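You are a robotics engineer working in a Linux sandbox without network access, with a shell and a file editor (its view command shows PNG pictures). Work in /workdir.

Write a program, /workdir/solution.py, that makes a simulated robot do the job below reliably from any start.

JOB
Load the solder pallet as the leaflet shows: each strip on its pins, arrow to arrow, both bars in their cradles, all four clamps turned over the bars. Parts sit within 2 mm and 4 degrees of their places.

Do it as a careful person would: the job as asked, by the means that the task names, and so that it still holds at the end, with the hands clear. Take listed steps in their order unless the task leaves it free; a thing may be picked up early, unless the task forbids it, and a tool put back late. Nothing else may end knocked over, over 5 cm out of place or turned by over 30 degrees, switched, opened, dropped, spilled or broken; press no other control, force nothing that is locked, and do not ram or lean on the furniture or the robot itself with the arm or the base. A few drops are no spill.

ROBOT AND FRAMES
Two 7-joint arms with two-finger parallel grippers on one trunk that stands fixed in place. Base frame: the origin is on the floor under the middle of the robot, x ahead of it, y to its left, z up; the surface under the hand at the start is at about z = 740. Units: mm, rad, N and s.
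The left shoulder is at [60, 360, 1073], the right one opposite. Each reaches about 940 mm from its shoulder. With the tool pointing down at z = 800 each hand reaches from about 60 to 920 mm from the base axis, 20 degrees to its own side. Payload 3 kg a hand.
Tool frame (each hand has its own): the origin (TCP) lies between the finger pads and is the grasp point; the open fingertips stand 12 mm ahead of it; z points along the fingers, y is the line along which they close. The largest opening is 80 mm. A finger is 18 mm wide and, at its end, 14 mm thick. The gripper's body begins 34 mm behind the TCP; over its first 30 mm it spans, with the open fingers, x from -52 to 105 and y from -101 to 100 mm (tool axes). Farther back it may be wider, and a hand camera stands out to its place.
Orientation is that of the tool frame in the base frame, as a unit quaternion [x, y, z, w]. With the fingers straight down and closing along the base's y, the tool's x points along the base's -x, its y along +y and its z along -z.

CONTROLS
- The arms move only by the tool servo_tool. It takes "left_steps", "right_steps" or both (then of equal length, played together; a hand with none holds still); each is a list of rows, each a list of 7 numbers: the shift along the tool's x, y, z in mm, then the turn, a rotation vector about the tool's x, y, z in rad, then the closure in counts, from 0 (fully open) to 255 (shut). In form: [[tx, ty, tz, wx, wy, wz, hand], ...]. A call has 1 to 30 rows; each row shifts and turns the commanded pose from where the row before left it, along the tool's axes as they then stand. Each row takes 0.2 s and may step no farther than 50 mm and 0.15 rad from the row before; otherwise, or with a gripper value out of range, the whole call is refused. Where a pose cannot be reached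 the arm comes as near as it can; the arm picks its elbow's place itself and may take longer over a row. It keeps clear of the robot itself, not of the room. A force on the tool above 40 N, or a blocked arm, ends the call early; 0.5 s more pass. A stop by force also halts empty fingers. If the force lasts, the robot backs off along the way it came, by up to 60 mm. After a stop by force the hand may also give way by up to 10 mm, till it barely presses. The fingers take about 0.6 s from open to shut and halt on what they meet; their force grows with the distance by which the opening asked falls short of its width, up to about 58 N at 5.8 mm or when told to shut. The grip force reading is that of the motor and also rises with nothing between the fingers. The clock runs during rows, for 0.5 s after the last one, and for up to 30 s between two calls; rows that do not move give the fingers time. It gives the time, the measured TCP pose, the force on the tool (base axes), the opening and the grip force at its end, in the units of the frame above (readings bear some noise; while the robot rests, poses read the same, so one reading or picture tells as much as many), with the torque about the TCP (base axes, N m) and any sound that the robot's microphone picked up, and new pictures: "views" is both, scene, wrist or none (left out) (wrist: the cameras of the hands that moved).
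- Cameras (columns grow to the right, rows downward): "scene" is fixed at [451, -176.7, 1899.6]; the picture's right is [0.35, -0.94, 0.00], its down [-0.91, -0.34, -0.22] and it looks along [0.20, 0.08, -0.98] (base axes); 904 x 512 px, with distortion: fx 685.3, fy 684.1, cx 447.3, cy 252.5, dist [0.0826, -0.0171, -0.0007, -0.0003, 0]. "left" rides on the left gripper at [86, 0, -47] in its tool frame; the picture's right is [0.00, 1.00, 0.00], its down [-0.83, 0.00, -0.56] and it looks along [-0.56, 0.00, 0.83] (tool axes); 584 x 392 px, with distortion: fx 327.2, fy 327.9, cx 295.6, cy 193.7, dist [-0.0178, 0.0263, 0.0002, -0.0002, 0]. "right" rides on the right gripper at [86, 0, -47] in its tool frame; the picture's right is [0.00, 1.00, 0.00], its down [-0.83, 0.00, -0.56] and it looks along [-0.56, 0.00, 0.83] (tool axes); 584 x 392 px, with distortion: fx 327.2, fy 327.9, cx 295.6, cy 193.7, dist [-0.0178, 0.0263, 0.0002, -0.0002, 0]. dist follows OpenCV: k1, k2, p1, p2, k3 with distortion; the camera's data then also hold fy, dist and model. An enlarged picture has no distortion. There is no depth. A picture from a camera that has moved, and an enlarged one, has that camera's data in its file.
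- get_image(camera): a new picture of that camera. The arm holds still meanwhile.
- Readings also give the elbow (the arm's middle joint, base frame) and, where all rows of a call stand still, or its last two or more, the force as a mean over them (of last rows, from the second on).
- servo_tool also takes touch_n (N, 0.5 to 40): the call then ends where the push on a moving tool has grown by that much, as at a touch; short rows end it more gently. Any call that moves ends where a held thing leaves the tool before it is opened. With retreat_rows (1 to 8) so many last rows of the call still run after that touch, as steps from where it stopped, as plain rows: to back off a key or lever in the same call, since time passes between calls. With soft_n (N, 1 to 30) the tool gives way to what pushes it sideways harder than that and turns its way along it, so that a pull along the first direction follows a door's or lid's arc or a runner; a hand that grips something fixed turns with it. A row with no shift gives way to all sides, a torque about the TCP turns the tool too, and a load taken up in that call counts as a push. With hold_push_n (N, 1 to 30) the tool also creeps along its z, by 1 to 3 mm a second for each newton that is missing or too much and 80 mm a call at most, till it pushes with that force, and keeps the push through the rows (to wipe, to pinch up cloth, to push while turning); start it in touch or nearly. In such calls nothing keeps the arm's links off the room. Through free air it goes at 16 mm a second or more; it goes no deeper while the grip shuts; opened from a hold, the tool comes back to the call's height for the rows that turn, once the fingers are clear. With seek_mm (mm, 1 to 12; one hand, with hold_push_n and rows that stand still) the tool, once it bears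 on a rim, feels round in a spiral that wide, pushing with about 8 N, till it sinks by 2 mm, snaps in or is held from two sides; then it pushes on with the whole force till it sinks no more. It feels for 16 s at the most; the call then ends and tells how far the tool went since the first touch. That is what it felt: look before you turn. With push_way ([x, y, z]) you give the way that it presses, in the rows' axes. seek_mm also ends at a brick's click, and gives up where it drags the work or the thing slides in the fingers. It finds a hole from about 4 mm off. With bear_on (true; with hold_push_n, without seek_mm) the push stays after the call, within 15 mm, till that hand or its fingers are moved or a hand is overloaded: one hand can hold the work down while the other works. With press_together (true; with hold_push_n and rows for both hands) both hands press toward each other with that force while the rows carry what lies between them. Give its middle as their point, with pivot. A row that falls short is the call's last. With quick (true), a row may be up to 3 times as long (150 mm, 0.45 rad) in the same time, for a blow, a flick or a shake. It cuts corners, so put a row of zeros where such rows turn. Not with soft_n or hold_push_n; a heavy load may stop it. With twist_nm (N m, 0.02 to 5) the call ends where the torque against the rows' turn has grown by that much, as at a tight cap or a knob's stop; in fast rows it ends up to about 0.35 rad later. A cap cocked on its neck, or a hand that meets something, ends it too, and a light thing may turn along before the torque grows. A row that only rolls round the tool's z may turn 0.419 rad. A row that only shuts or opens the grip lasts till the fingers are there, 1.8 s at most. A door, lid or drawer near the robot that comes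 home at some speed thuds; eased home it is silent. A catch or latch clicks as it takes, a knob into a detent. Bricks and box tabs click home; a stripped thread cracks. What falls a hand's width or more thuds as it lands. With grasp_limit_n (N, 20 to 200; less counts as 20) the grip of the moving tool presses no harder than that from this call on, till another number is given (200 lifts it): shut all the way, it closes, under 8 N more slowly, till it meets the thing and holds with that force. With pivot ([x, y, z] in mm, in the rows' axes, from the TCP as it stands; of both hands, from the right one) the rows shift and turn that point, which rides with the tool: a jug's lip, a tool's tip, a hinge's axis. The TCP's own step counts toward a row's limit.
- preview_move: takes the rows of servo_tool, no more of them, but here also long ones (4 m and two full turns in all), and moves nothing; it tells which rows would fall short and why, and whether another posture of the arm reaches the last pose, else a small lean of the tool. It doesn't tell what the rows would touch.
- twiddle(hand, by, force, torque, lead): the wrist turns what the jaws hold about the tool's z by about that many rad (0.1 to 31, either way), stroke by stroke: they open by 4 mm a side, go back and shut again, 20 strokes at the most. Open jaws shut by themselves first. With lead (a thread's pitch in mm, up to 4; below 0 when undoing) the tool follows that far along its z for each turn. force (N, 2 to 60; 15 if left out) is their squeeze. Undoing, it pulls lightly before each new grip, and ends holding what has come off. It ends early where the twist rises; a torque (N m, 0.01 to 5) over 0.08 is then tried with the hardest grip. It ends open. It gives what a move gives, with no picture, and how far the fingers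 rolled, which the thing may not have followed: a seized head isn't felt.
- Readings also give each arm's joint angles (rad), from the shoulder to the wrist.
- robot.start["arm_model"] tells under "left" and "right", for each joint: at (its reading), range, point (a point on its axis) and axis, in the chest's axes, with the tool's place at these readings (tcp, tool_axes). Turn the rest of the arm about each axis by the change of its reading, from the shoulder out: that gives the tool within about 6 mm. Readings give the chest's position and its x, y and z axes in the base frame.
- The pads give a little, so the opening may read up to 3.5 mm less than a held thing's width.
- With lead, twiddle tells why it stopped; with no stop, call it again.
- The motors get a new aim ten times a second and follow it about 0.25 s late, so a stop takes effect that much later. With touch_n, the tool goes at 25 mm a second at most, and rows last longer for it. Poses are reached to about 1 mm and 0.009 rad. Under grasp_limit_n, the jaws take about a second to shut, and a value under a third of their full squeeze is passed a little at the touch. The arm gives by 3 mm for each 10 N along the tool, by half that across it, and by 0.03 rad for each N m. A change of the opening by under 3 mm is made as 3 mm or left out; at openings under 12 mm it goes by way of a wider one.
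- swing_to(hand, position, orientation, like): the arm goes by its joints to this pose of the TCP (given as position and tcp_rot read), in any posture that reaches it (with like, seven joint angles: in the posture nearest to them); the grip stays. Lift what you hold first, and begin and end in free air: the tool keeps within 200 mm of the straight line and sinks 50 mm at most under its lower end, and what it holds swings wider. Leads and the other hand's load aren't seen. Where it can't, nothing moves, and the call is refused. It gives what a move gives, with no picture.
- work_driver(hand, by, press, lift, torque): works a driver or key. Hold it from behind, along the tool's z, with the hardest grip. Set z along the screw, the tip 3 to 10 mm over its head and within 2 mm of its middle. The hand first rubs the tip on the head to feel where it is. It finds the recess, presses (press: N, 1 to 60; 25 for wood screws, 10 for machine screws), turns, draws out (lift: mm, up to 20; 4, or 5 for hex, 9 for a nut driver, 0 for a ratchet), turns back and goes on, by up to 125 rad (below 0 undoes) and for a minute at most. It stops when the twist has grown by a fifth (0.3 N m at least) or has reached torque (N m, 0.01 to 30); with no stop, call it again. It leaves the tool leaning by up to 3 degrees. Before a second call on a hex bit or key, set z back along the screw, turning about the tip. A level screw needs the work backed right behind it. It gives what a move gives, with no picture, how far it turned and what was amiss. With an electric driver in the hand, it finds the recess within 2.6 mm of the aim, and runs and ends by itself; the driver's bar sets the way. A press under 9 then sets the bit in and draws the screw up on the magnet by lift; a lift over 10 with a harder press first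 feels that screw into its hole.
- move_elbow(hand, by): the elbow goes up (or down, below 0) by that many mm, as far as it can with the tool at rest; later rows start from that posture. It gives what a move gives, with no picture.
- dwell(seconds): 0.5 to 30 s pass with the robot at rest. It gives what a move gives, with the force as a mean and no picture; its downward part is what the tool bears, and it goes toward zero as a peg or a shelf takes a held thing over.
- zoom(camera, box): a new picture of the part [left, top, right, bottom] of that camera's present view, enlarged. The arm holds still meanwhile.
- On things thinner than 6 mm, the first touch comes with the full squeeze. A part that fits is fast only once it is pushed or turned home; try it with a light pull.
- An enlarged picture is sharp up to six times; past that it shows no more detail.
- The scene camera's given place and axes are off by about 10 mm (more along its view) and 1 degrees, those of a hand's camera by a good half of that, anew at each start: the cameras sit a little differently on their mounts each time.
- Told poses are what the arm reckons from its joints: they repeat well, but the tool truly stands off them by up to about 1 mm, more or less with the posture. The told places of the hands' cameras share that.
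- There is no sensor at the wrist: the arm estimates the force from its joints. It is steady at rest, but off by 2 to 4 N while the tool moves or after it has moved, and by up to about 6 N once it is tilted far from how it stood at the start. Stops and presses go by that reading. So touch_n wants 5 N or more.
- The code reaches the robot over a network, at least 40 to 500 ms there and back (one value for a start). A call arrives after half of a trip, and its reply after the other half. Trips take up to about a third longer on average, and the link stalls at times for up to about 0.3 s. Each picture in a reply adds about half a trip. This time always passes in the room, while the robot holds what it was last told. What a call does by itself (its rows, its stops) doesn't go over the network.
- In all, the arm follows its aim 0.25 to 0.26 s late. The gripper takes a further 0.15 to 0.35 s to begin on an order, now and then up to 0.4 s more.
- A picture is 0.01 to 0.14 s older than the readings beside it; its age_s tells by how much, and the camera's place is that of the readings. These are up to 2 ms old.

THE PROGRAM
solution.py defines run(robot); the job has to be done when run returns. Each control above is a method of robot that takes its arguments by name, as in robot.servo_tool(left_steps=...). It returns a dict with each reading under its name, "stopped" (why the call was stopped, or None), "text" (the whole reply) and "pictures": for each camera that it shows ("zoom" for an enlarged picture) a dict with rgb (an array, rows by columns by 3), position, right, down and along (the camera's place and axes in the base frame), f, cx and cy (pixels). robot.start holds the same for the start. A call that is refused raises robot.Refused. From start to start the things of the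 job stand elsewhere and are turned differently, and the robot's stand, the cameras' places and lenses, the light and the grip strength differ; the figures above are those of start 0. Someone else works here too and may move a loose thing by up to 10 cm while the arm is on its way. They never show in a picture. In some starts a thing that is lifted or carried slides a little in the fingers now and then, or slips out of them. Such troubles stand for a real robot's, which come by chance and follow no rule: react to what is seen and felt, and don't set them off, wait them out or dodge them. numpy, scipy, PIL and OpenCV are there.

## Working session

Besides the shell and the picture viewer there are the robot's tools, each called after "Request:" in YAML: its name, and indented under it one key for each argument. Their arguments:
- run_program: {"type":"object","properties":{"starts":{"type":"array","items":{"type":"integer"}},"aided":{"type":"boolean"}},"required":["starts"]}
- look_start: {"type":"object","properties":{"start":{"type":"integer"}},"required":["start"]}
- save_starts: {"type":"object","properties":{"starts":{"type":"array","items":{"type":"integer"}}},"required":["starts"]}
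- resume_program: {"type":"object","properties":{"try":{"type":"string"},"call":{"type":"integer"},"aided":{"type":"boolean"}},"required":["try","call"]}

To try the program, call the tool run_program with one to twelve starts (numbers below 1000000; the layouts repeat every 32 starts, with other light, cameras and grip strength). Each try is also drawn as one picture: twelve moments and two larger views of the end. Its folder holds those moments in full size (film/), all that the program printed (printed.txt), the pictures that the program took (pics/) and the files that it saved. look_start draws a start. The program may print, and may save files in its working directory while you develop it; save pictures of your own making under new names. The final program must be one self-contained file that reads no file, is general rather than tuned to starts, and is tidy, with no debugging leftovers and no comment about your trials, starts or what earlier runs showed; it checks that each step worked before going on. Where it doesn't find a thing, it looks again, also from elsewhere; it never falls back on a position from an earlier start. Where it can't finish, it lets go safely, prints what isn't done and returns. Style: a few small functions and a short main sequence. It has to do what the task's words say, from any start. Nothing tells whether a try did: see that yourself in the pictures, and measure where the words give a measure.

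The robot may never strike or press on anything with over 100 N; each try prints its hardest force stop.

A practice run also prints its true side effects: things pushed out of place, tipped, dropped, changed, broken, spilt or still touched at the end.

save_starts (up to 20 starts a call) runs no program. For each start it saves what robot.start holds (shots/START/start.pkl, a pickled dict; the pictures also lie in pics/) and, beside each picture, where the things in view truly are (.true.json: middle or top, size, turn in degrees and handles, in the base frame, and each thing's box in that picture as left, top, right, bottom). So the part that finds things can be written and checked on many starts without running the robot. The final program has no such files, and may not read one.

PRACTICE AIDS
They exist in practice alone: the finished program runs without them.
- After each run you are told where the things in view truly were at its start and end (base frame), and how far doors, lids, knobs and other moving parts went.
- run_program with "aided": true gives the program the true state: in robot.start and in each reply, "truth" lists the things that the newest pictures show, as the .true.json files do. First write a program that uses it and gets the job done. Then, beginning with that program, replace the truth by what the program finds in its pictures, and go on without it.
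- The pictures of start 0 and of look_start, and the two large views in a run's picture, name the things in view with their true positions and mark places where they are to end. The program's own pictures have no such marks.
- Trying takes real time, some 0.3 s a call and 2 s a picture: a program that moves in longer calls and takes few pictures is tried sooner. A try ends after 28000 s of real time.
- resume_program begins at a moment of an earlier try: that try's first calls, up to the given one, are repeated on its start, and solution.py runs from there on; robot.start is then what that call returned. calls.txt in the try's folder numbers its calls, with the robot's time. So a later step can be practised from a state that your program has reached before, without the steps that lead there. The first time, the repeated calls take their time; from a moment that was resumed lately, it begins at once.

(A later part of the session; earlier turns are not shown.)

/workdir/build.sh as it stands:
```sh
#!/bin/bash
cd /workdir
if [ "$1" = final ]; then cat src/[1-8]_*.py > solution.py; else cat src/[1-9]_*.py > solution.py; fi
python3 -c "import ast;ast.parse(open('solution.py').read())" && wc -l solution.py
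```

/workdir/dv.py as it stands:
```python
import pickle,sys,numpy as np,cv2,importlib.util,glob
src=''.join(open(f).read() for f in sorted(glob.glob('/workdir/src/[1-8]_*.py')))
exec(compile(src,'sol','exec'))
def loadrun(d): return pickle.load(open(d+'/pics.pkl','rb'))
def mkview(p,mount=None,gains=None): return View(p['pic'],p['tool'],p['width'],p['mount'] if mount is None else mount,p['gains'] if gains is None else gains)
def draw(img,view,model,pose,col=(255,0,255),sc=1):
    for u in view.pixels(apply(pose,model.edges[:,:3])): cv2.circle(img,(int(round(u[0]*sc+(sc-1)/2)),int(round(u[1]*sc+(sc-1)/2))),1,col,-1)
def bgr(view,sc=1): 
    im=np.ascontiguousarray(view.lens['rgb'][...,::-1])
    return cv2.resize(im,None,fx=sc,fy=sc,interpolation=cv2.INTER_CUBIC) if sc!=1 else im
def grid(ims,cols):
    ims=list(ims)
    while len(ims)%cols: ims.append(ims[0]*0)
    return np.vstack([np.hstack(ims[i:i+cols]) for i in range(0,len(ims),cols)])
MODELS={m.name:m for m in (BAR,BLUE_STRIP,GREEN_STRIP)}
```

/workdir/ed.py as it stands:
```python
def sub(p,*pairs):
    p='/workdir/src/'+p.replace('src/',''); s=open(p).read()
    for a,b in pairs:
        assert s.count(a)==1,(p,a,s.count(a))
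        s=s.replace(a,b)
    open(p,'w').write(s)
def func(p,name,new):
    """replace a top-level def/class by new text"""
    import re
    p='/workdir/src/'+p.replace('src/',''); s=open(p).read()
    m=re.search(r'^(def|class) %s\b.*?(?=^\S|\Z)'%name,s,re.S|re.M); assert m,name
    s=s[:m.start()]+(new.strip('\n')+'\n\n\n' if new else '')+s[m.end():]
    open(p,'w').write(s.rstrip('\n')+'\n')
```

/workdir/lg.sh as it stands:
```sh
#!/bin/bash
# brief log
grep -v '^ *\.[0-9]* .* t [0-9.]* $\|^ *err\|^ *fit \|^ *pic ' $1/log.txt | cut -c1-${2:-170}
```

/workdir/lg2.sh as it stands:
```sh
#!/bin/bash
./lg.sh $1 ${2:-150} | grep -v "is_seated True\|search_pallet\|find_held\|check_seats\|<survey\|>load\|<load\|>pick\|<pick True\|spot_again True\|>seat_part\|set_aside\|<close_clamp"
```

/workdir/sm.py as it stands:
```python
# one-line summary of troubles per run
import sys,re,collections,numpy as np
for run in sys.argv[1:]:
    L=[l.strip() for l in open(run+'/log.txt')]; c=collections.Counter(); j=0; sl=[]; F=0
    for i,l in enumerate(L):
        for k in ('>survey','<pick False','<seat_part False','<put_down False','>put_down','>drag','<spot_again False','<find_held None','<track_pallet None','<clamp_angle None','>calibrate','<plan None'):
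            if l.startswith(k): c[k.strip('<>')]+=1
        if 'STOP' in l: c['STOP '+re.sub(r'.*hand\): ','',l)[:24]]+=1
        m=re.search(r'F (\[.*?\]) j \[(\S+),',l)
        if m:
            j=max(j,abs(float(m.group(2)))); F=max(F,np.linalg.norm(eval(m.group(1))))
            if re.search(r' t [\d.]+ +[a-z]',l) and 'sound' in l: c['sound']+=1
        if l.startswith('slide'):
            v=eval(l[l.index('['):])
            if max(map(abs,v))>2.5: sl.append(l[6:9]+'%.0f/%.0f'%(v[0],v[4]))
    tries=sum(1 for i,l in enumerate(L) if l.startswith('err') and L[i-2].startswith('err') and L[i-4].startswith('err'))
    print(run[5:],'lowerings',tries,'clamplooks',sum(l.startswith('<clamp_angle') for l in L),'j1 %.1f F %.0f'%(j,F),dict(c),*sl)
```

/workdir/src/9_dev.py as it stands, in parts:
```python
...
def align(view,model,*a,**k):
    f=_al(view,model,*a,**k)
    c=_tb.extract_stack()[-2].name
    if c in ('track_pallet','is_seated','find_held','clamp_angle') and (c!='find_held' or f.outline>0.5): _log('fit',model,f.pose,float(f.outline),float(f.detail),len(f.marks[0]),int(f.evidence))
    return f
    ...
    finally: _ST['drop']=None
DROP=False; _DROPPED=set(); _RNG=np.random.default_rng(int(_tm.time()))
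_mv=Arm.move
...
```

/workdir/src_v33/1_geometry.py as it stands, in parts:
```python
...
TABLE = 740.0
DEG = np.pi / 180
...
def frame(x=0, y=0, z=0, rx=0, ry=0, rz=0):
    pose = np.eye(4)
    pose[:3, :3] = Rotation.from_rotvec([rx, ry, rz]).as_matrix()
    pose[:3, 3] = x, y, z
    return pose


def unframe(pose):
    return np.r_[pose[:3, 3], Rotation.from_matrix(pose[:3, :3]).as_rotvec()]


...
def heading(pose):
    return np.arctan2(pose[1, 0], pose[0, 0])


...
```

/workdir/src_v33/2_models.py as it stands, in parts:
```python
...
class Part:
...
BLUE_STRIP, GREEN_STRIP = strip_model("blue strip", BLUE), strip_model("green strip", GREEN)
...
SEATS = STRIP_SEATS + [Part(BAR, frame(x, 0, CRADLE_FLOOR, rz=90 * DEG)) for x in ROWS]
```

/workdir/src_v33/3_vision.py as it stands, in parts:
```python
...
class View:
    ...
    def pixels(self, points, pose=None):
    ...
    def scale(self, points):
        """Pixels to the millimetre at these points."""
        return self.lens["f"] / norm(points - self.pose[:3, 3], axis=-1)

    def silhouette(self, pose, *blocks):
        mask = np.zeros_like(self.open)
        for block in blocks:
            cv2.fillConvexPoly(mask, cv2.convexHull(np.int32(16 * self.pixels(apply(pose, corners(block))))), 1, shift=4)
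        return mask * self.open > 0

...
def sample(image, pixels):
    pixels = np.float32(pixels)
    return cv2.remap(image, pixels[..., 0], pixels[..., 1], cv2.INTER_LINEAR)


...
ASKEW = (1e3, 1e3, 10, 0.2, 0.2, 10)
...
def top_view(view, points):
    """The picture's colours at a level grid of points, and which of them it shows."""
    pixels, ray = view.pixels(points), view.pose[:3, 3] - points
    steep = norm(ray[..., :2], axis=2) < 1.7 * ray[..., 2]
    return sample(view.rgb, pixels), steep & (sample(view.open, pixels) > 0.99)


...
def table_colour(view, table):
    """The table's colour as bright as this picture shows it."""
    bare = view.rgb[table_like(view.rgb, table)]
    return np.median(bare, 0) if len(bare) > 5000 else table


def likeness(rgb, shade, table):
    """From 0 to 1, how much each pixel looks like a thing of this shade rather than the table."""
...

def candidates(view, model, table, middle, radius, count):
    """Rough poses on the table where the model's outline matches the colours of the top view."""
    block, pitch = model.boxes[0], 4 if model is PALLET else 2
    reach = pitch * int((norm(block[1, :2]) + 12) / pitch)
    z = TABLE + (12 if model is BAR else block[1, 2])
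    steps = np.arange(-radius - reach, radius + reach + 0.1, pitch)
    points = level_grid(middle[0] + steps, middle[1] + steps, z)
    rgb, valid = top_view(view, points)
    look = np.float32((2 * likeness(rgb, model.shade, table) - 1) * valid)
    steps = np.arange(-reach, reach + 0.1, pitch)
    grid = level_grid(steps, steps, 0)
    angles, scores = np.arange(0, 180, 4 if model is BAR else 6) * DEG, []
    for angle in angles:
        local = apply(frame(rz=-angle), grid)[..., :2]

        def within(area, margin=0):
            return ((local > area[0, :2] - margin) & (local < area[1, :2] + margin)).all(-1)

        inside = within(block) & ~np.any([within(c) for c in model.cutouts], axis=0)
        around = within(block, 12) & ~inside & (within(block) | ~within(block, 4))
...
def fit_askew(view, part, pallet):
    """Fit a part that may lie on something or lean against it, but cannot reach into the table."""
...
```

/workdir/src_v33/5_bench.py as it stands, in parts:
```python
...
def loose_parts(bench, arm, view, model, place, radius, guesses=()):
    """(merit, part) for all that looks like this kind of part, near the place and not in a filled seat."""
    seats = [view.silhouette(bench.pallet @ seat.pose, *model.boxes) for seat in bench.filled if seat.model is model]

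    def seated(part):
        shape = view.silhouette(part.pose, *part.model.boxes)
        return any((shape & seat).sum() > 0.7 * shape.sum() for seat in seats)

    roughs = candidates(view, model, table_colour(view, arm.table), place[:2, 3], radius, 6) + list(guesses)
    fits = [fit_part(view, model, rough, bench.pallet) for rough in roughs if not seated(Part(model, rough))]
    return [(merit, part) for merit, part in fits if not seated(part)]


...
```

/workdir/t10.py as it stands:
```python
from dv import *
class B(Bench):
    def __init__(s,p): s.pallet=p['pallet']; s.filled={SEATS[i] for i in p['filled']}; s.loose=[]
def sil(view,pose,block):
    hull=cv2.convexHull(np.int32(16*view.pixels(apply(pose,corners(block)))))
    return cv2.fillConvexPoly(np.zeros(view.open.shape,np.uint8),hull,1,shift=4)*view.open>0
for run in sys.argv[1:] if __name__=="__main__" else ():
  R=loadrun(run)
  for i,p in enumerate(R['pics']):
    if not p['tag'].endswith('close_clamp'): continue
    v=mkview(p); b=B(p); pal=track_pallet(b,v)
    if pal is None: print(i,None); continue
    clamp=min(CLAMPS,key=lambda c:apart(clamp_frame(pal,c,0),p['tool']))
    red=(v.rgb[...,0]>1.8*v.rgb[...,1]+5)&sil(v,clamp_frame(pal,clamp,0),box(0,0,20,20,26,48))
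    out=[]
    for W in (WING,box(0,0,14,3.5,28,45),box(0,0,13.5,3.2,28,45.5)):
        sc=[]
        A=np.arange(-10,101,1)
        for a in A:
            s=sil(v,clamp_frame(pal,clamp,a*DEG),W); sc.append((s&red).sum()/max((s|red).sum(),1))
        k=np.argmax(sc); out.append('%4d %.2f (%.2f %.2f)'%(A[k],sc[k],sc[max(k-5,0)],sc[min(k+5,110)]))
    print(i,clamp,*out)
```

```bash
cd /workdir && python3 sm.py runs/035_*; for r in runs/035_*; do echo $r; awk '/>seat_part.*bar/{b=1} /<seat_part/{b=0} b&&/>ease/{p=1} p{print} /<ease/{p=0}' $r/log.txt | sed 's/ j \[.*\] t [0-9.]*//' | grep -v " err\| 7[89][3-9]\.[0-9] h" | cut -c1-110; done; ./lg2.sh runs/035_start157 150 | grep -v "slide\|track_pallet\|is_seated\|clamp\|plan_turn" | sed -n 8,60p
```

```text
035_start153 lowerings 8 clamplooks 8 j1 0.8 F 10 {'calibrate': 2, 'survey': 2, 'pick False': 2, 'spot_again False': 1, 'put_down': 1}
035_start157 lowerings 8 clamplooks 8 j1 1.1 F 13 {'calibrate': 2, 'survey': 3, 'put_down': 2, 'STOP the held thing left the ': 1, 'put_down False': 1, 'pick False': 2, 'STOP the force on the tool ch': 2} blu-0/0
runs/035_start153
    >ease
    .203 r [775.4 -205.5 790.8 h90.2 t0.3] w 13.60 F [-0.3, -0.4, 0.2] 
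    .205 r [776.0 -206.3 781.0 h89.8 t0.2] w 13.60 F [-4.8, -1.9, 8.4] 
    .208 r [775.2 -206.7 777.1 h90.2 t0.4] w 13.60 F [-2.2, -0.1, 1.8] 
    <ease True
    >ease
    .223 l [653.0 -134.3 790.1 h-89.8 t0.4] w 13.60 F [-1.2, -0.3, -1.3] 
    .225 l [654.5 -134.5 778.0 h-89.8 t0.3] w 13.60 F [1.5, -0.1, 4.0] 
    <ease True
runs/035_start157
    >ease
    .247 r [726.5 -255.4 780.7 h90.3 t0.1] w 13.60 F [-6.5, -1.4, 9.9] 
    .250 r [725.7 -255.8 779.7 h90.0 t0.3] w 13.60 F [-6.7, -1.5, 10.5] 
    .253 r [725.1 -255.4 776.5 h90.3 t0.2] w 13.60 F [-2.9, -1.9, 3.7] 
    <ease True
    >ease
    .269 l [605.1 -184.3 790.4 h-90.3 t0.3] w 13.60 F [-0.5, 0.9, -0.4] 
    .271 l [604.6 -184.4 777.3 h-90.2 t0.1] w 13.60 F [1.4, -1.3, 1.8] 
    <ease True
  >sweep  ((0 -350 400) (0 -120 400) (0 120 400) (0 350 400))
    noted green strip[513.9 60.9 739.6 h-40.5 t0.0] bar[743.4 188.5 739.6 h-1.0 t0.0] blue strip[498.8 -365.7 739.6 h-96.3 t0.0] bar[584.4 -610.6 739.
  <sweep (blue strip[580.2 -429.4 739.6 h84.3 t0.0] blue strip[498.1 -366.1 739.6 h-95.9 t0.0] green strip[734.5 -481.2 739.6 h16.6 t0.0] bar[584.4 -6
  <plan Carry(right blue strip[581.0 -428.8 739.6 h83.7 t0.0] [0.0 0.0 22.6 h0.0 t0.0] w22 c0.0 None) 0.0s
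    >ease
    <ease True
  <seat_part True 0.9s
  <plan Carry(right blue strip[498.8 -365.7 739.6 h-96.3 t0.0] [0.0 0.0 22.6 h0.0 t0.0] w22 c0.0 None) 0.0s
    >ease
    <ease True
  <seat_part True 0.9s
  <plan Carry(left blue strip[822.3 17.7 739.6 h93.5 t0.0] [0.0 0.0 25.0 h90.0 t20.0] w71 c12.0 [720.0 0.0 739.6 h-30.0 t0.0]) 0.1s
  >put_down  left [720.0 0.0 739.6 h-30.0 t0.0]
    .92 l [772.8 6.8 793.1 h-63.0 t9.6] w 0.00 F [-0.5, -1.9, -0.1] j [0.3, 1.1, 0.2, 1.1, -0.1, 0.8, -0.6] t 224.00 STOP stopped in row 18 (left hand
  <put_down False 0.1s
  >survey 
    >sweep  ((0 -350 400) (0 -120 400) (0 120 400) (0 350 400))
      noted bar[743.8 188.6 739.6 h-1.0 t0.0] green strip[513.4 61.9 739.6 h-40.7 t0.0] bar[585.5 -609.3 739.6 h152.0 t0.0] blue strip[782.8 -61.6 739
    <sweep (green strip[734.4 -481.4 739.6 h17.0 t0.0] bar[584.4 -610.5 739.6 h152.1 t0.0] bar[876.5 -254.1 740.0 h88.0 t0.0] bar[880.5 -816.1 740.0 h
  <plan Carry(right blue strip[782.8 -61.6 739.6 h167.6 t0.0] [-24.0 0.0 23.3 h0.0 t5.0] w22 c3.0 None) 0.0s
  <pick False 0.3s
  <plan Carry(right blue stripOVER[784.3 -61.9 739.6 h168.1 t0.0] [-24.0 0.0 14.7 h0.0 t5.0] w34 c1.0 None) 0.0s
  >turn_over  right
      >put_down  left [630.0 0.0 739.6 h0.0 t0.0]
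      <put_down True 0.4s
  <turn_over None 0.4s
  >survey 
    >sweep  ((0 -350 400) (0 -120 400) (0 120 400) (0 350 400))
      noted green strip[513.4 61.4 739.6 h-40.6 t0.0] bar[743.5 188.5 739.6 h-1.0 t0.0] bar[585.5 -609.6 739.6 h152.1 t0.0] blue strip[628.6 -0.5 739.
    <sweep (green strip[734.4 -481.6 739.6 h16.8 t0.0] bar[584.5 -610.7 739.6 h152.1 t0.0] barOVER[875.9 -251.5 739.6 h-91.6 t0.0] bar[872.2 -816.3 74
  <plan Carry(right blue strip[628.6 -0.5 739.6 h-0.0 t0.0] [0.0 0.0 22.6 h0.0 t0.0] w22 c0.0 None) 0.0s
    >ease
    <ease True
  <seat_part True 1.0s
  <plan Carry(right green strip[513.4 61.4 739.6 h-40.6 t0.0] [0.0 0.0 22.6 h0.0 t0.0] w22 c0.0 None) 0.0s
    >ease
    <ease True
  <seat_part True 0.8s
  <plan Carry(right green strip[734.4 -481.6 739.6 h16.8 t0.0] [0.0 0.0 22.6 h0.0 t0.0] w22 c0.0 None) 0.0s
  <pick False 0.4s
  <plan Carry(right green strip[738.5 -481.5 739.6 h-163.1 t0.0] [0.0 0.0 22.6 h180.0 t0.0] w22 c0.0 None) 0.0s
    >ease
    .204 r [605.6 -219.9 766.2 h-179.7 t0.5] w 20.40 F [-1.7, -0.2, 2.4] j [-0.5, 0.8, 0.7, 2.1, -0.9, 0.6, -2.3] t 509.70 STOP stopped in row 11 (rig
    <ease True
  <seat_part True 0.8s
  <plan Carry(right green strip[683.5 104.0 739.6 h-28.9 t0.0] [0.0 0.0 22.6 h0.0 t0.0] w22 c0.0 None) 0.0s
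    .216 r [686.5 102.0 762.6 h151.9 t0.1] w 30.50 F [-1.4, -0.7, 0.3] j [0.3, 1.3, 0.6, 0.9, -0.6, 1.1, -1.8] t 537.00 STOP stopped in row 10 (right 
    >ease
    <ease True
  <seat_part True 0.9s
  <plan Carry(right bar[585.5 -609.6 739.6 h152.1 t0.0] [-36.0 0.0 18.0 h0.0 t0.0] w14 c0.0 None) 0.0s
    >ease
    <ease True
```

```bash
cd /workdir && sed -i "s/^SKEW=.*/SKEW=None/; s/^DROP=False/DROP=True/; s/^CAP=900/CAP=1100/" src/9_dev.py && ./build.sh
```

```text
1559 solution.py
```

Request:
run_program:
  starts: [151,152,154,156]

```text
start 151: the program ran to its end; ended at 1230 s after 495 calls; force stops 0; side effects: none; picture: runs/036_start151/film.png
truly, at the start (base frame, mm): green socket strip middle [489.0, 106.0, 748.0], turned -12.0 degrees; green socket strip middle [688.0, -399.0, 748.0], turned 163.0 degrees; green socket strip middle [741.0, 70.0, 748.0], turned -72.0 degrees; blue socket strip middle [557.0, -404.0, 748.0], turned -115.0 degrees; blue socket strip middle [588.0, 51.0, 748.0], turned -117.0 degrees; blue socket strip middle [503.0, -155.0, 748.0], turned 6.0 degrees; hold-down bar middle [585.0, 269.0, 749.0], turned -173.0 degrees; hold-down bar middle [811.0, -551.0, 749.0], turned -162.0 degrees; front right turn clamp middle [608.0, -289.0, 774.0], turned to 0.0 degrees (shut 0.0, open 90.0); front left turn clamp middle [608.0, -51.0, 774.0], turned to 0.0 degrees (shut 0.0, open 90.0); black solder pallet middle [665.0, -170.0, 752.0], turned -90.0 degrees; back right turn clamp middle [728.0, -289.0, 774.0], turned to 0.0 degrees (shut 0.0, open 90.0); back left turn clamp middle [728.0, -51.0, 774.0], turned to 0.0 degrees (shut 0.0, open 90.0); leaflet middle [930.0, -210.0, 873.0], turned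 -98.0 degrees
truly, at the end (base frame, mm): green socket strip middle [605.0, -112.0, 751.0], turned -90.0 degrees; green socket strip middle [604.0, -228.0, 751.0], turned -90.0 degrees; green socket strip middle [604.0, -170.0, 751.0], turned -90.0 degrees; blue socket strip middle [724.0, -229.0, 751.0], turned -90.0 degrees; blue socket strip middle [725.0, -113.0, 751.0], turned -90.0 degrees; blue socket strip middle [725.0, -170.0, 751.0], turned -90.0 degrees; hold-down bar middle [604.0, -170.0, 769.0], turned -90.0 degrees; hold-down bar middle [725.0, -171.0, 769.0], turned -90.0 degrees; front right turn clamp middle [604.0, -286.0, 774.0], turned to 90.0 degrees (shut 0.0, open 90.0)
truly, parts that move: front right turn clamp turns from 0 (shut) to 90 (open) degrees: 0 at the start, 0 to 90 on the way, 90 at the end; front left turn clamp turns from 0 (shut) to 90 (open) degrees: 0 at the start, 0 to 90 on the way, 90 at the end; back right turn clamp turns from 0 (shut) to 90 (open) degrees: 0 at the start, 0 to 90 on the way, 90 at the end; back left turn clamp turns from 0 (shut) to 90 (open) degrees: 0 at the start, 0 to 90 on the way, 90 at the end
The pallet is loaded and clamped.

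start 152: the program ran to its end; ended at 1434 s after 594 calls; force stops 0; side effects: none; picture: runs/036_start152/film.png
truly, at the start (base frame, mm): green socket strip middle [657.0, 125.0, 748.0], turned 4.0 degrees; green socket strip middle [759.0, -433.0, 748.0], turned -40.0 degrees; green socket strip middle [574.0, 59.0, 748.0], turned 92.0 degrees; blue socket strip middle [684.0, -308.0, 748.0], turned 77.0 degrees; blue socket strip middle [789.0, 95.0, 748.0], turned -64.0 degrees; blue socket strip middle [868.0, -469.0, 748.0], turned -7.0 degrees; hold-down bar middle [725.0, 286.0, 749.0], turned 126.0 degrees; hold-down bar middle [602.0, -419.0, 749.0], turned 31.0 degrees; front right turn clamp middle [658.0, -239.0, 774.0], turned to 0.0 degrees (shut 0.0, open 90.0); front left turn clamp middle [658.0, -1.0, 774.0], turned to 0.0 degrees (shut 0.0, open 90.0); black solder pallet middle [715.0, -120.0, 752.0], turned -90.0 degrees; back right turn clamp middle [778.0, -239.0, 774.0], turned to 0.0 degrees (shut 0.0, open 90.0); back left turn clamp middle [778.0, -1.0, 774.0], turned to 0.0 degrees (shut 0.0, open 90.0)
truly, at the end (base frame, mm): green socket strip middle [656.0, -62.0, 751.0], turned -90.0 degrees; green socket strip middle [655.0, -120.0, 751.0], turned -90.0 degrees; green socket strip middle [620.0, -111.0, 764.0], turned -66.0 degrees; blue socket strip middle [775.0, -62.0, 751.0], turned -90.0 degrees; blue socket strip middle [776.0, -120.0, 751.0], turned -90.0 degrees; blue socket strip middle [775.0, -178.0, 751.0], turned -90.0 degrees; hold-down bar middle [725.0, 286.0, 749.0], turned 126.0 degrees; hold-down bar middle [602.0, -419.0, 749.0], turned 31.0 degrees; front right turn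 clamp middle [658.0, -239.0, 774.0], turned to 0.0 degrees (shut 0.0, open 90.0)
truly, parts that move: front right turn clamp turns from 0 (shut) to 90 (open) degrees: 0 at the start, 0 to 0 on the way, 0 at the end; front left turn clamp turns from 0 (shut) to 90 (open) degrees: 0 at the start, 0 to 0 on the way, 0 at the end; back right turn clamp turns from 0 (shut) to 90 (open) degrees: 0 at the start, 0 to 0 on the way, 0 at the end; back left turn clamp turns from 0 (shut) to 90 (open) degrees: 0 at the start, 0 to 0 on the way, 0 at the end
Stopped: a green strip could not be put in its place
Not done: a green strip is not in its place; a bar is not in its place; a bar is not in its place; a clamp is not turned over its bar; a clamp is not turned over its bar; a clamp is not turned over its bar; a clamp is not turned over its bar

start 154: the program ran to its end; ended at 1521 s after 531 calls; force stops 0; side effects: none; picture: runs/036_start154/film.png
truly, at the start (base frame, mm): green socket strip middle [614.0, 141.0, 748.0], turned 33.0 degrees; green socket strip middle [782.0, -295.0, 748.0], turned 152.0 degrees; green socket strip middle [634.0, 319.0, 748.0], turned 163.0 degrees; blue socket strip middle [511.0, -126.0, 748.0], turned -177.0 degrees; blue socket strip middle [800.0, 161.0, 748.0], turned 11.0 degrees; blue socket strip middle [680.0, -348.0, 748.0], turned -139.0 degrees; hold-down bar middle [721.0, 329.0, 749.0], turned 92.0 degrees; hold-down bar middle [635.0, -525.0, 749.0], turned -45.0 degrees; front left turn clamp middle [658.0, 49.0, 774.0], turned to 0.0 degrees (shut 0.0, open 90.0); black solder pallet middle [715.0, -70.0, 752.0], turned -90.0 degrees; back left turn clamp middle [778.0, 49.0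, 774.0], turned to 0.0 degrees (shut 0.0, open 90.0); front right turn clamp middle [658.0, -189.0, 774.0], turned to 0.0 degrees (shut 0.0, open 90.0); back right turn clamp middle [778.0, -189.0, 774.0], turned to 0.0 degrees (shut 0.0, open 90.0); leaflet middle [1011.0, -19.0, 873.0], turned -88.0 degrees
truly, at the end (base frame, mm): green socket strip middle [655.0, -11.0, 751.0], turned -90.0 degrees; green socket strip middle [654.0, -69.0, 751.0], turned -90.0 degrees; green socket strip middle [654.0, -128.0, 751.0], turned -90.0 degrees; blue socket strip middle [774.0, -70.0, 751.0], turned -90.0 degrees; blue socket strip middle [775.0, -12.0, 751.0], turned -90.0 degrees; blue socket strip middle [775.0, -128.0, 751.0], turned -90.0 degrees; hold-down bar middle [655.0, -70.0, 769.0], turned 90.0 degrees; hold-down bar middle [774.0, -70.0, 769.0], turned -90.0 degrees
truly, parts that move: front left turn clamp turns from 0 (shut) to 90 (open) degrees: 0 at the start, 0 to 90 on the way, 90 at the end; back left turn clamp turns from 0 (shut) to 90 (open) degrees: 0 at the start, 0 to 90 on the way, 90 at the end; front right turn clamp turns from 0 (shut) to 90 (open) degrees: 0 at the start, 0 to 90 on the way, 90 at the end; back right turn clamp turns from 0 (shut) to 90 (open) degrees: 0 at the start, 0 to 90 on the way, 90 at the end
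The pallet is loaded and clamped.

start 156: the program ran to its end; ended at 1296 s after 514 calls; force stops 0; side effects: none; picture: runs/036_start156/film.png
truly, at the start (base frame, mm): green socket strip middle [538.0, -26.0, 748.0], turned 180.0 degrees; green socket strip middle [486.0, -333.0, 748.0], turned 31.0 degrees; green socket strip middle [634.0, 10.0, 748.0], turned 61.0 degrees; blue socket strip middle [592.0, -534.0, 748.0], turned 135.0 degrees; blue socket strip middle [782.0, -68.0, 748.0], turned 57.0 degrees; blue socket strip middle [830.0, -533.0, 748.0], turned 161.0 degrees; hold-down bar middle [646.0, 206.0, 749.0], turned 43.0 degrees; hold-down bar middle [596.0, -680.0, 749.0], turned 158.0 degrees; front right turn clamp middle [608.0, -389.0, 774.0], turned to 0.0 degrees (shut 0.0, open 90.0); black solder pallet middle [665.0, -270.0, 752.0], turned -90.0 degrees; back right turn clamp middle [728.0, -389.0, 774.0], turned to 0.0 degrees (shut 0.0, open 90.0); front left turn clamp middle [608.0, -151.0, 774.0], turned to 0.0 degrees (shut 0.0, open 90.0); back left turn clamp middle [728.0, -151.0, 774.0], turned to 0.0 degrees (shut 0.0, open 90.0); leaflet middle [966.0, -210.0, 873.0], turned -89.0 degrees
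truly, at the end (base frame, mm): green socket strip middle [605.0, -213.0, 751.0], turned -90.0 degrees; green socket strip middle [605.0, -270.0, 751.0], turned -90.0 degrees; green socket strip middle [605.0, -329.0, 751.0], turned -90.0 degrees; blue socket strip middle [725.0, -329.0, 751.0], turned -90.0 degrees; blue socket strip middle [725.0, -213.0, 751.0], turned -90.0 degrees; blue socket strip middle [725.0, -271.0, 751.0], turned -90.0 degrees; hold-down bar middle [605.0, -271.0, 769.0], turned 90.0 degrees; hold-down bar middle [725.0, -271.0, 769.0], turned 90.0 degrees; front right turn clamp middle [605.0, -387.0, 774.0], turned to 90.0 degrees (shut 0.0, open 90.0); sealed lead carton middle [742.0, 666.0, 1000.0], turned -87.0 degrees; back right turn clamp middle [725.0, -387.0, 774.0], turned to 90.0 degrees (shut 0.0, open 90.0); black solder pallet middle [665.0, -271.0, 752.0], turned -90.0 degrees
truly, parts that move: front right turn clamp turns from 0 (shut) to 90 (open) degrees: 0 at the start, 0 to 90 on the way, 90 at the end; back right turn clamp turns from 0 (shut) to 90 (open) degrees: 0 at the start, 0 to 90 on the way, 90 at the end; front left turn clamp turns from 0 (shut) to 90 (open) degrees: 0 at the start, 0 to 90 on the way, 90 at the end; back left turn clamp turns from 0 (shut) to 90 (open) degrees: 0 at the start, 0 to 90 on the way, 90 at the end
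The pallet is loaded and clamped.
```

```bash
cd /workdir; python3 sm.py runs/036_* | cut -c1-330; n=$(grep -n "DROP green" runs/036_start152/log.txt | tail -1 | cut -d: -f1); tail -n +$n runs/036_start152/log.txt | grep -v '^ *\.[0-9]* .* t [0-9.]* $\|^ *err\|^ *fit \|is_seated\|search_pallet\|track_pallet\|check_seats' | cut -c1-200 | head -50
```

```text
036_start151 lowerings 8 clamplooks 8 j1 1.0 F 7 {'calibrate': 2, 'survey': 9, 'seat_part False': 8, 'put_down': 1, 'STOP the force on the tool ch': 1}
036_start152 lowerings 5 clamplooks 0 j1 0.7 F 6 {'calibrate': 2, 'survey': 10, 'seat_part False': 6, 'put_down': 2, 'find_held None': 1, 'STOP the force on the tool ch': 1, 'plan None': 4}
036_start154 lowerings 8 clamplooks 8 j1 1.0 F 7 {'calibrate': 2, 'survey': 11, 'seat_part False': 8, 'STOP the held thing left the ': 2, 'pick False': 3, 'STOP the force on the tool ch': 1}
036_start156 lowerings 8 clamplooks 8 j1 1.1 F 5 {'calibrate': 2, 'survey': 9, 'seat_part False': 8, 'STOP the force on the tool ch': 1}
    DROP green strip [-80.7 -43.3 64.7 h6.8 t5.2]
    pic 112
  <seat_part False 0.1s
  >set_aside  right
  <set_aside None 0.0s
  >survey 
        pic 113
      pic 114
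      pic 115
    >sweep  ((0 -350 400) (0 -120 400) (0 120 400) (0 350 400))
      pic 116
      pic 117
      pic 118
      pic 119
      noted bar[726.1 285.0 740.1 h125.8 t0.0] bar[603.3 -419.3 740.1 h31.2 t0.0] missing green strip
    <sweep (bar[603.3 -419.3 740.1 h31.2 t0.0] bar[950.1 -720.2 740.0 h0.0 t0.0] bar[946.1 -166.2 740.0 h92.0 t0.0] bar[788.1 -720.2 740.0 h0.0 t0.0] bar[1038.1 -154.2 740.0 h20.0 t0.0] bar[962.1 -152
    pic 120
    noted missing green strip
    >sweep  ((-130 440 300) (130 440 300) (-130 240 300) (130 240 300) (-130 50 300) (130 50 300) (-130 -50 300) (130 -50 300) (-130 -240 300))
      pic 121
      pic 122
      pic 123
      pic 124
      pic 125
      pic 126
      pic 127
      pic 128
      pic 129
      pic 130
      pic 131
      pic 132
      noted missing green strip
    <sweep (green strip[599.6 -153.5 740.0 h90.0 t0.0] green strip[898.5 -357.0 740.0 h60.0 t0.0] green strip[587.9 -119.4 740.0 h0.0 t0.0] green strip[971.9 73.0 740.0 h102.0 t0.0] green strip[628.8 
    pic 133
    noted missing green strip
    pic 134
    noted missing green strip
    pic 135
    noted missing green strip
    pic 136
    noted missing green strip
    pic 137
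    noted missing green strip
    pic 138
    noted missing green strip
  <survey None 53.1s
  <plan None 0.0s
  >survey 
        pic 139
      pic 140
```

```bash
cd /workdir && cat t23.py t28.py; python3 t23.py 036_start152:115,133,134,135,136,137
```

```text
from dv import *
ims=[]
for a in sys.argv[1:]:
    run,idx=a.split(':'); R=loadrun('runs/'+run)
    for i in map(int,idx.split(',')):
        p=R['pics'][i]; im=bgr(mkview(p),1.3); cv2.putText(im,'%s %d'%(run,i),(4,14),0,0.5,(0,255,255),1); ims.append(im)
cv2.imwrite('pics/t6.png',grid(ims,2))
# fit_part on given pictures: run:i,j kind
from dv import *
from t10 import B
import time
ims=[]
for a in sys.argv[1:]:
    run,idx,kind,*g=a.split(':'); g=[frame(*q[:2],TABLE,rz=q[2]*DEG) for q in (list(map(float,x.split(','))) for x in g)]; R=loadrun('runs/'+run); model=[m for n,m in MODELS.items() if n.startswith(kind)][0]
    for i in map(int,idx.split(',')):
        p=R['pics'][i]; v=mkview(p); c=v.pose; t=c[:3,3]+c[:3,2]*(c[2,3]-TABLE)/-c[2,2]; im=bgr(v,1.3); t0=time.time(); out=[]
        for r in candidates(v,model,table_colour(v,p['table']),t[:2],160,5)+g:
            if any(apart(r,p['pallet']@SEATS[k].pose)<10 for k in p['filled']): continue
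            m,q=fit_part(v,model,r,p['pallet'])
            f=align(v,q.model,q.pose,(1e-3,)*3+(1e-5,)*3,(2,))
            out.append('%s m%.2f o%.2f d%.2f (%.1f %.1f z%.1f h%.0f t%.0f)'%('UP' if q.model is model else 'OVER',m,f.outline,f.detail,*q.pose[:2,3],q.pose[2,3]-p['pallet'][2,3],heading(q.pose)/DEG,np.arccos(min(q.pose[2,2],1))/DEG) if m else '-')
            if m: draw(im,v,q.model,q.pose,sc=1.3)
        print(run,i,*out,'%.1fs'%(time.time()-t0)); cv2.putText(im,'%s %d'%(run,i),(4,14),0,0.5,(0,255,255),1); ims.append(im)
cv2.imwrite('pics/t6.png',grid(ims[:6],2))
```

View /workdir/pics/t6.png

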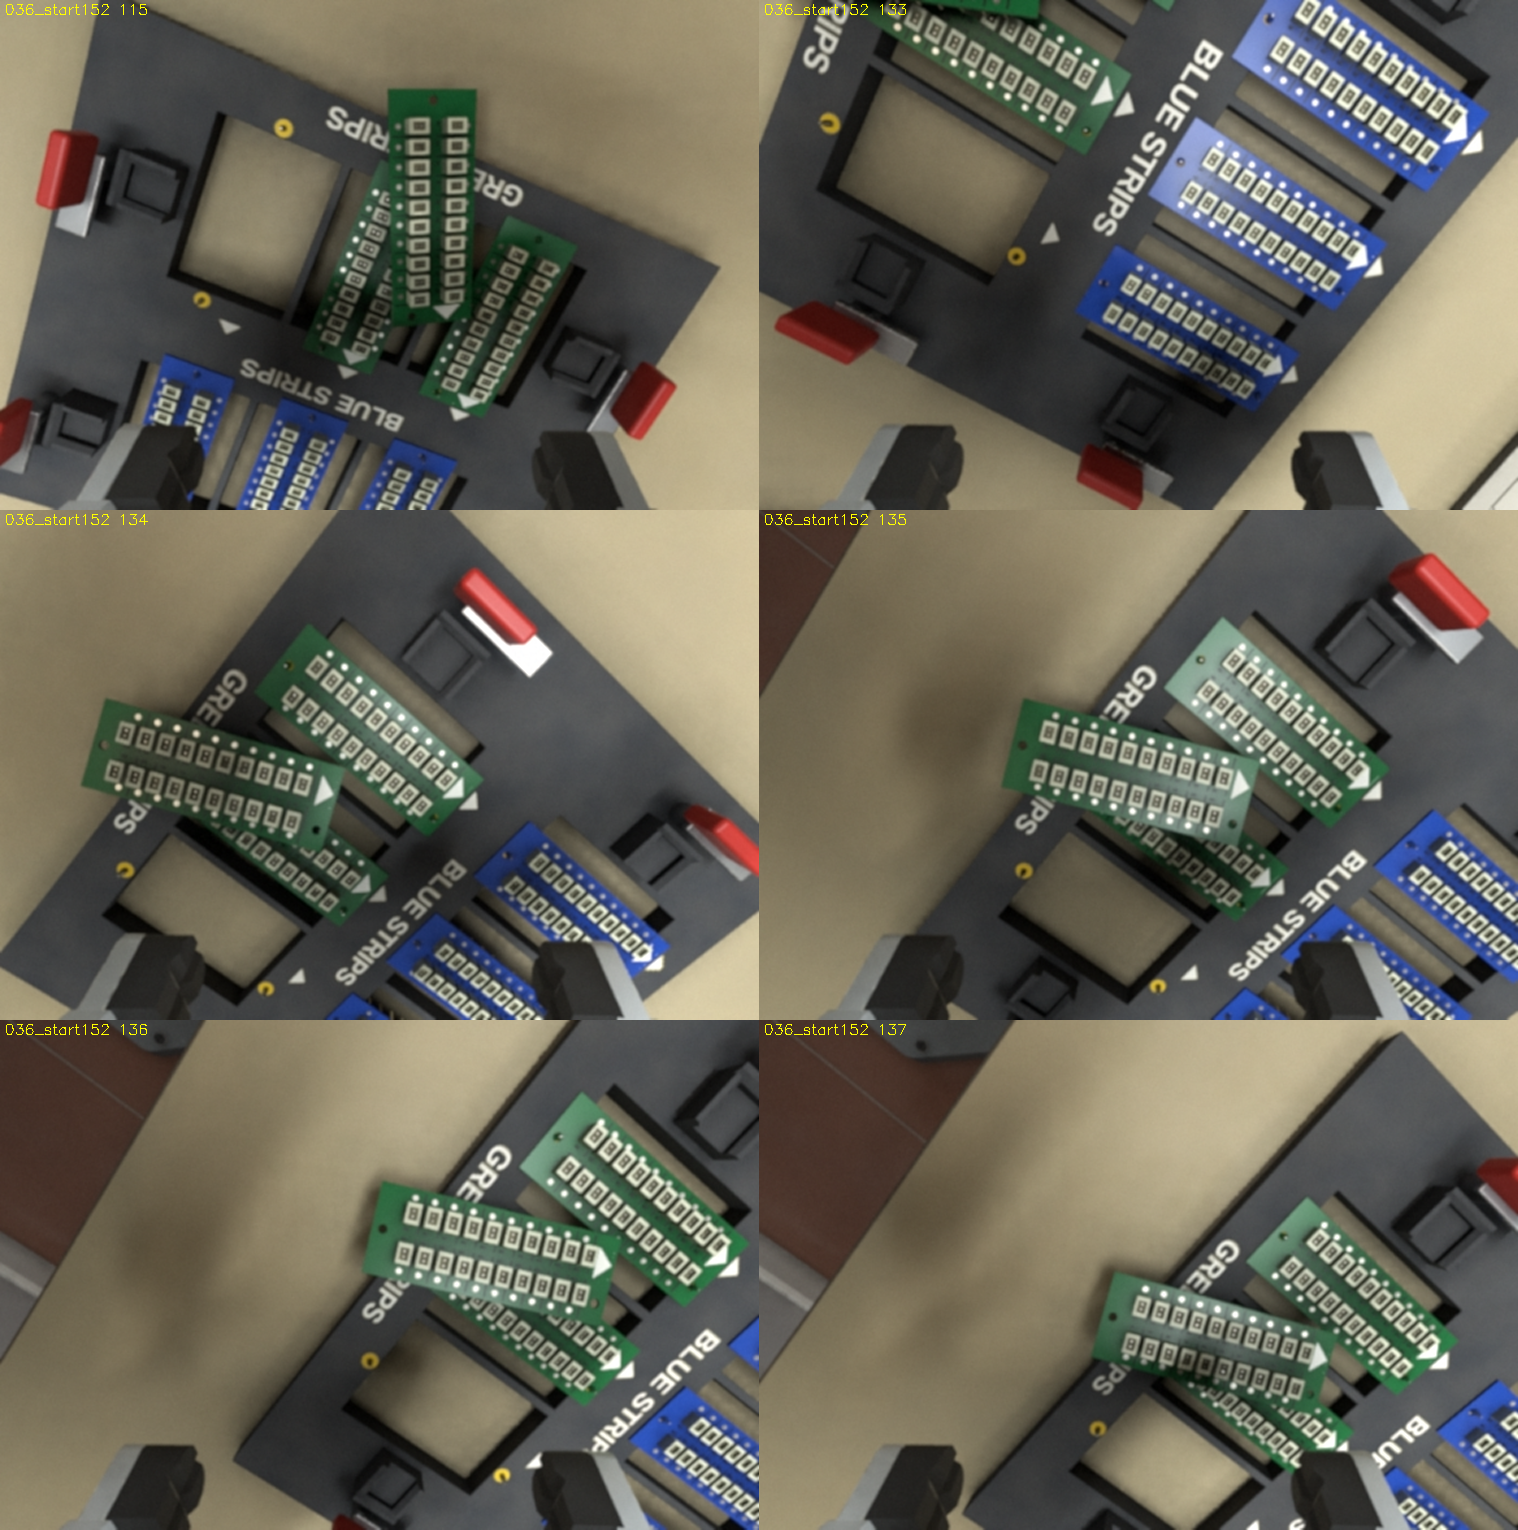

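```bash
cd /workdir && cat > t38.py <<'E'
from dv import *
from t10 import B
R=loadrun('runs/036_start152'); model=GREEN_STRIP
for i in (115,134,135,136,137):
    p=R['pics'][i]; v=mkview(p); c=v.pose; t=c[:3,3]+c[:3,2]*(c[2,3]-TABLE)/-c[2,2]
    cs=candidates(v,model,table_colour(v,p['table']),t[:2],130,6)
    print(i,'scale %.2f'%v.scale(np.array([620,-111,760])),['%.0f %.0f h%.0f'%(*r[:2,3],heading(r)/DEG) for r in cs])
    tr=frame(620,-111,756,rz=24*DEG)
    f=align(v,model,tr,ASKEW,(8,5,3,2)); print('  truth start: o%.2f d%.2f'%(f.outline,f.detail),unframe(f.pose).round(2))
    for r in cs:
        f=fit_askew(v,Part(model,r),p['pallet']); print('   o%.2f d%.2f'%(f.outline,f.detail),unframe(f.pose).round(2))
E
python3 t38.py
```

```text
115 scale 1.89 ['657 -61 h0', '623 -119 h0', '693 -121 h0']
  truth start: o0.99 d1.00 [ 6.2181e+02 -1.1171e+02  7.5506e+02 -2.2000e-01 -6.0000e-02  4.2000e-01]
   o0.94 d1.00 [ 6.5653e+02 -6.1920e+01  7.4333e+02 -1.0000e-02  1.0000e-02 -0.0000e+00]
   o0.55 d0.20 [ 6.2023e+02 -1.3324e+02  7.7037e+02 -8.7000e-01  4.1000e-01  1.9000e-01]
   o0.44 d0.54 [ 6.9331e+02 -1.1984e+02  7.4264e+02  4.0000e-02 -1.0000e-02 -1.0000e-02]
134 scale 1.83 ['656 -63 h0', '660 -121 h0']
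  truth start: o0.98 d1.00 [ 6.2181e+02 -1.1158e+02  7.5656e+02 -2.1000e-01 -6.0000e-02  4.2000e-01]
   o0.98 d1.00 [656.66 -61.59 743.06   0.    -0.    -0.  ]
   o0.63 d0.62 [ 6.5679e+02 -1.2130e+02  7.4141e+02 -2.0000e-02 -1.0000e-02 -0.0000e+00]
135 scale 1.97 ['657 -61 h0', '659 -119 h0', '587 -131 h24']
  truth start: o0.90 d1.00 [ 6.2136e+02 -1.1189e+02  7.5590e+02 -2.1000e-01 -6.0000e-02  4.2000e-01]
   o0.95 d1.00 [ 6.5597e+02 -6.1870e+01  7.4345e+02 -1.0000e-02  1.0000e-02 -0.0000e+00]
   o0.62 d0.35 [ 6.5771e+02 -1.2032e+02  7.4265e+02 -3.0000e-02  9.0000e-02 -4.0000e-02]
   o0.44 d0.50 [ 5.8896e+02 -1.2680e+02  7.5492e+02 -2.1000e-01 -1.1000e-01  4.3000e-01]
136 scale 1.95 ['657 -61 h0', '659 -119 h0', '587 -125 h12']
  truth start: o0.93 d1.00 [ 6.2159e+02 -1.1223e+02  7.5640e+02 -2.2000e-01 -5.0000e-02  4.2000e-01]
   o0.94 d1.00 [ 6.5661e+02 -6.2160e+01  7.4312e+02 -1.0000e-02  0.0000e+00 -0.0000e+00]
   o0.61 d0.71 [ 6.5501e+02 -1.2016e+02  7.4488e+02 -0.0000e+00  1.0000e-02 -1.0000e-02]
   o0.39 d0.44 [ 5.8181e+02 -1.3033e+02  7.5663e+02 -2.3000e-01 -7.0000e-02  4.2000e-01]
137 scale 1.85 ['658 -61 h0', '626 -123 h6', '696 -119 h0']
  truth start: o0.92 d1.00 [ 6.2092e+02 -1.1173e+02  7.5673e+02 -2.0000e-01 -3.0000e-02  4.2000e-01]
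   o0.96 d0.97 [ 6.5627e+02 -6.2170e+01  7.4328e+02 -2.0000e-02  0.0000e+00 -0.0000e+00]
   o0.63 d0.26 [ 6.1640e+02 -1.2472e+02  7.8097e+02 -1.3300e+00  1.2000e-01  3.0000e-02]
   o0.77 d0.15 [ 7.0339e+02 -1.0664e+02  7.5092e+02  7.6000e-01  8.0000e-02 -6.0000e-02]
```

```bash
cd /workdir && python3 - <<'E'
from ed import sub
sub('src/3_vision.py',('''def candidates(view, model, table, middle, radius, count):
    """Rough poses on the table where the model's outline matches the colours of the top view."""
''','''def candidates(view, model, table, middle, radius, count, ignored=()):
    """Rough poses on the table where the model's outline matches the top view, but for the ignored masks."""
'''),('''    rgb, valid = top_view(view, points)
    look =''','''    rgb, valid = top_view(view, points)
    for mask in ignored:
        valid &= sample(np.float32(mask), view.pixels(points)) == 0
    look ='''))
sub('src/5_bench.py',("place[:2, 3], radius, 6) + list(guesses)","place[:2, 3], radius, 6, seats) + list(guesses)"))
E
./build.sh; cat dv.py | head -30; cat > t38.py <<'E'
from dv import *
from t10 import B
np.set_printoptions(suppress=True)
R=loadrun('runs/036_start152'); model=GREEN_STRIP
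for i in (115,117,118,128,134,135,136,137):
    p=R['pics'][i]; v=mkview(p); c=v.pose; t=c[:3,3]+c[:3,2]*(c[2,3]-TABLE)/-c[2,2]
    seats=[v.silhouette(p['pallet']@SEATS[k].pose,*model.boxes) for k in p['filled'] if SEATS[k].model is model]
    cs=candidates(v,model,table_colour(v,p['table']),t[:2],130,6,seats)
    print(i,p['filled'],'scale %.2f'%v.scale(np.array([620,-111,760])),['%.0f %.0f h%.0f'%(*r[:2,3],heading(r)/DEG) for r in cs])
    for r in cs:
        f=fit_askew(v,Part(model,r),p['pallet']); print('   o%.2f d%.2f'%(f.outline,f.detail),unframe(f.pose).round(2))
E
python3 t38.py
```

```text
1561 solution.py
import pickle,sys,numpy as np,cv2,importlib.util,glob
src=''.join(open(f).read() for f in sorted(glob.glob('/workdir/src/[1-8]_*.py')))
exec(compile(src,'sol','exec'))
def loadrun(d): return pickle.load(open(d+'/pics.pkl','rb'))
def mkview(p,mount=None,gains=None): return View(p['pic'],p['tool'],p['width'],p['mount'] if mount is None else mount,p['gains'] if gains is None else gains)
def draw(img,view,model,pose,col=(255,0,255),sc=1):
    for u in view.pixels(apply(pose,model.edges[:,:3])): cv2.circle(img,(int(round(u[0]*sc+(sc-1)/2)),int(round(u[1]*sc+(sc-1)/2))),1,col,-1)
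def bgr(view,sc=1): 
    im=np.ascontiguousarray(view.lens['rgb'][...,::-1])
    return cv2.resize(im,None,fx=sc,fy=sc,interpolation=cv2.INTER_CUBIC) if sc!=1 else im
def grid(ims,cols):
    ims=list(ims)
    while len(ims)%cols: ims.append(ims[0]*0)
    return np.vstack([np.hstack(ims[i:i+cols]) for i in range(0,len(ims),cols)])
MODELS={m.name:m for m in (BAR,BLUE_STRIP,GREEN_STRIP)}
115 [1, 3, 2, 4, 0] scale 1.89 ['621 -107 h30']
   o1.00 d1.00 [ 621.83 -111.69  755.03   -0.22   -0.06    0.42]
117 [1, 3, 2, 4, 0] scale 0.78 ['624 -107 h24']
   o0.71 d0.65 [ 617.42 -105.79  760.44    0.77    0.16    0.39]
118 [1, 3, 2, 4, 0] scale 0.75 ['621 -118 h30', '657 -58 h174']
   o0.64 d0.65 [ 622.96 -113.3   765.     -0.91    0.03    0.38]
   o0.76 d0.79 [657.65 -67.74 745.8    0.46  -1.07  -2.92]
128 [1, 3, 2, 4, 0] scale 1.09 []
134 [1, 3, 2, 4, 0] scale 1.83 ['656 -61 h0', '664 -109 h150']
   o0.98 d1.00 [656.66 -61.6  743.04   0.    -0.    -0.  ]
   o0.24 d0.21 [ 662.59 -117.43  739.39    0.41    1.08    2.44]
135 [1, 3, 2, 4, 0] scale 1.97 ['619 -111 h30']
   o0.90 d1.00 [ 621.37 -111.9   755.82   -0.21   -0.06    0.42]
136 [1, 3, 2, 4, 0] scale 1.95 ['621 -109 h30']
   o0.94 d1.00 [ 621.59 -112.23  756.36   -0.22   -0.05    0.42]
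137 [1, 3, 2, 4, 0] scale 1.85 ['624 -111 h30']
   o0.93 d1.00 [ 621.01 -111.75  756.58   -0.2    -0.03    0.42]
```

```bash
cd /workdir && python3 - <<'E'
from ed import sub
sub('src/3_vision.py',('''    for mask in ignored:
        valid &= sample(np.float32(mask), view.pixels(points)) == 0
    look = np.float32((2 * likeness(rgb, model.shade, table) - 1) * valid)
''','''    look = np.float32((2 * likeness(rgb, model.shade, table) - 1) * valid)
    for mask in ignored:
        look[sample(np.float32(mask), view.pixels(points)) > 0] = -0.4
'''))
E
./build.sh; python3 t38.py; cat t22.py
```

```text
1561 solution.py
115 [1, 3, 2, 4, 0] scale 1.89 ['621 -105 h30']
   o1.00 d1.00 [ 621.83 -111.67  754.93   -0.22   -0.06    0.42]
117 [1, 3, 2, 4, 0] scale 0.78 ['622 -107 h24']
   o0.71 d0.47 [ 625.08 -104.49  739.58   -0.03   -0.18    0.38]
118 [1, 3, 2, 4, 0] scale 0.75 ['621 -116 h36']
   o0.73 d0.60 [ 621.12 -109.88  767.8    -0.51   -0.34    0.47]
128 [1, 3, 2, 4, 0] scale 1.09 []
134 [1, 3, 2, 4, 0] scale 1.83 ['616 -115 h30']
   o0.98 d1.00 [ 621.78 -111.71  756.38   -0.21   -0.06    0.42]
135 [1, 3, 2, 4, 0] scale 1.97 ['619 -111 h30']
   o0.90 d1.00 [ 621.37 -111.9   755.82   -0.21   -0.06    0.42]
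136 [1, 3, 2, 4, 0] scale 1.95 ['623 -107 h30']
   o0.95 d1.00 [ 621.52 -112.2   756.48   -0.21   -0.04    0.42]
137 [1, 3, 2, 4, 0] scale 1.85 ['624 -111 h30']
   o0.93 d1.00 [ 621.01 -111.75  756.58   -0.2    -0.03    0.42]
# first survey of each run against the layout's truth
from dv import *
from t10 import B
from util_dev import truth
import time
for run in sys.argv[1:]:
    R=loadrun(run); T=truth(int(run.split('start')[1])%32); t0=time.time(); good={}; bad=[]
    for i,p in enumerate(R['pics']):
        if 'load' in p['tag']: break
        if not p['tag'].endswith(('survey/look_at','sweep/look_at')): continue
        v=mkview(p); bn=B(p); c=v.pose; t=c[:3,3]+c[:3,2]*(c[2,3]-TABLE)/-c[2,2]
        class A: table=p['table']
        for m in MODELS.values():
            for sc,q in loose_parts(bn,A,v,m,frame(*t),380):
                if not sc or not lies_free(v,q,p['table']): continue
                q=q.pose
                d,k=min((norm(q[:2,3]-x['centre'][:2]),k) for k,x in enumerate(T) if m.name.split()[0] in x['name'].split())
                if d<6: good[k]=max(good.get(k,(0,)),(round(sc,2),round(d,1),m.name[:2]))
                else: bad.append((i,m.name[:3],round(sc,2),int(d)))
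    print(run[5:],len(good),' '.join('%s:%.2f/%.1f'%(g[2],g[0],g[1]) for g in good.values()),'BAD',*['%d:%s/%.2f/%d'%b for b in bad],'%.0fs'%(time.time()-t0))
```

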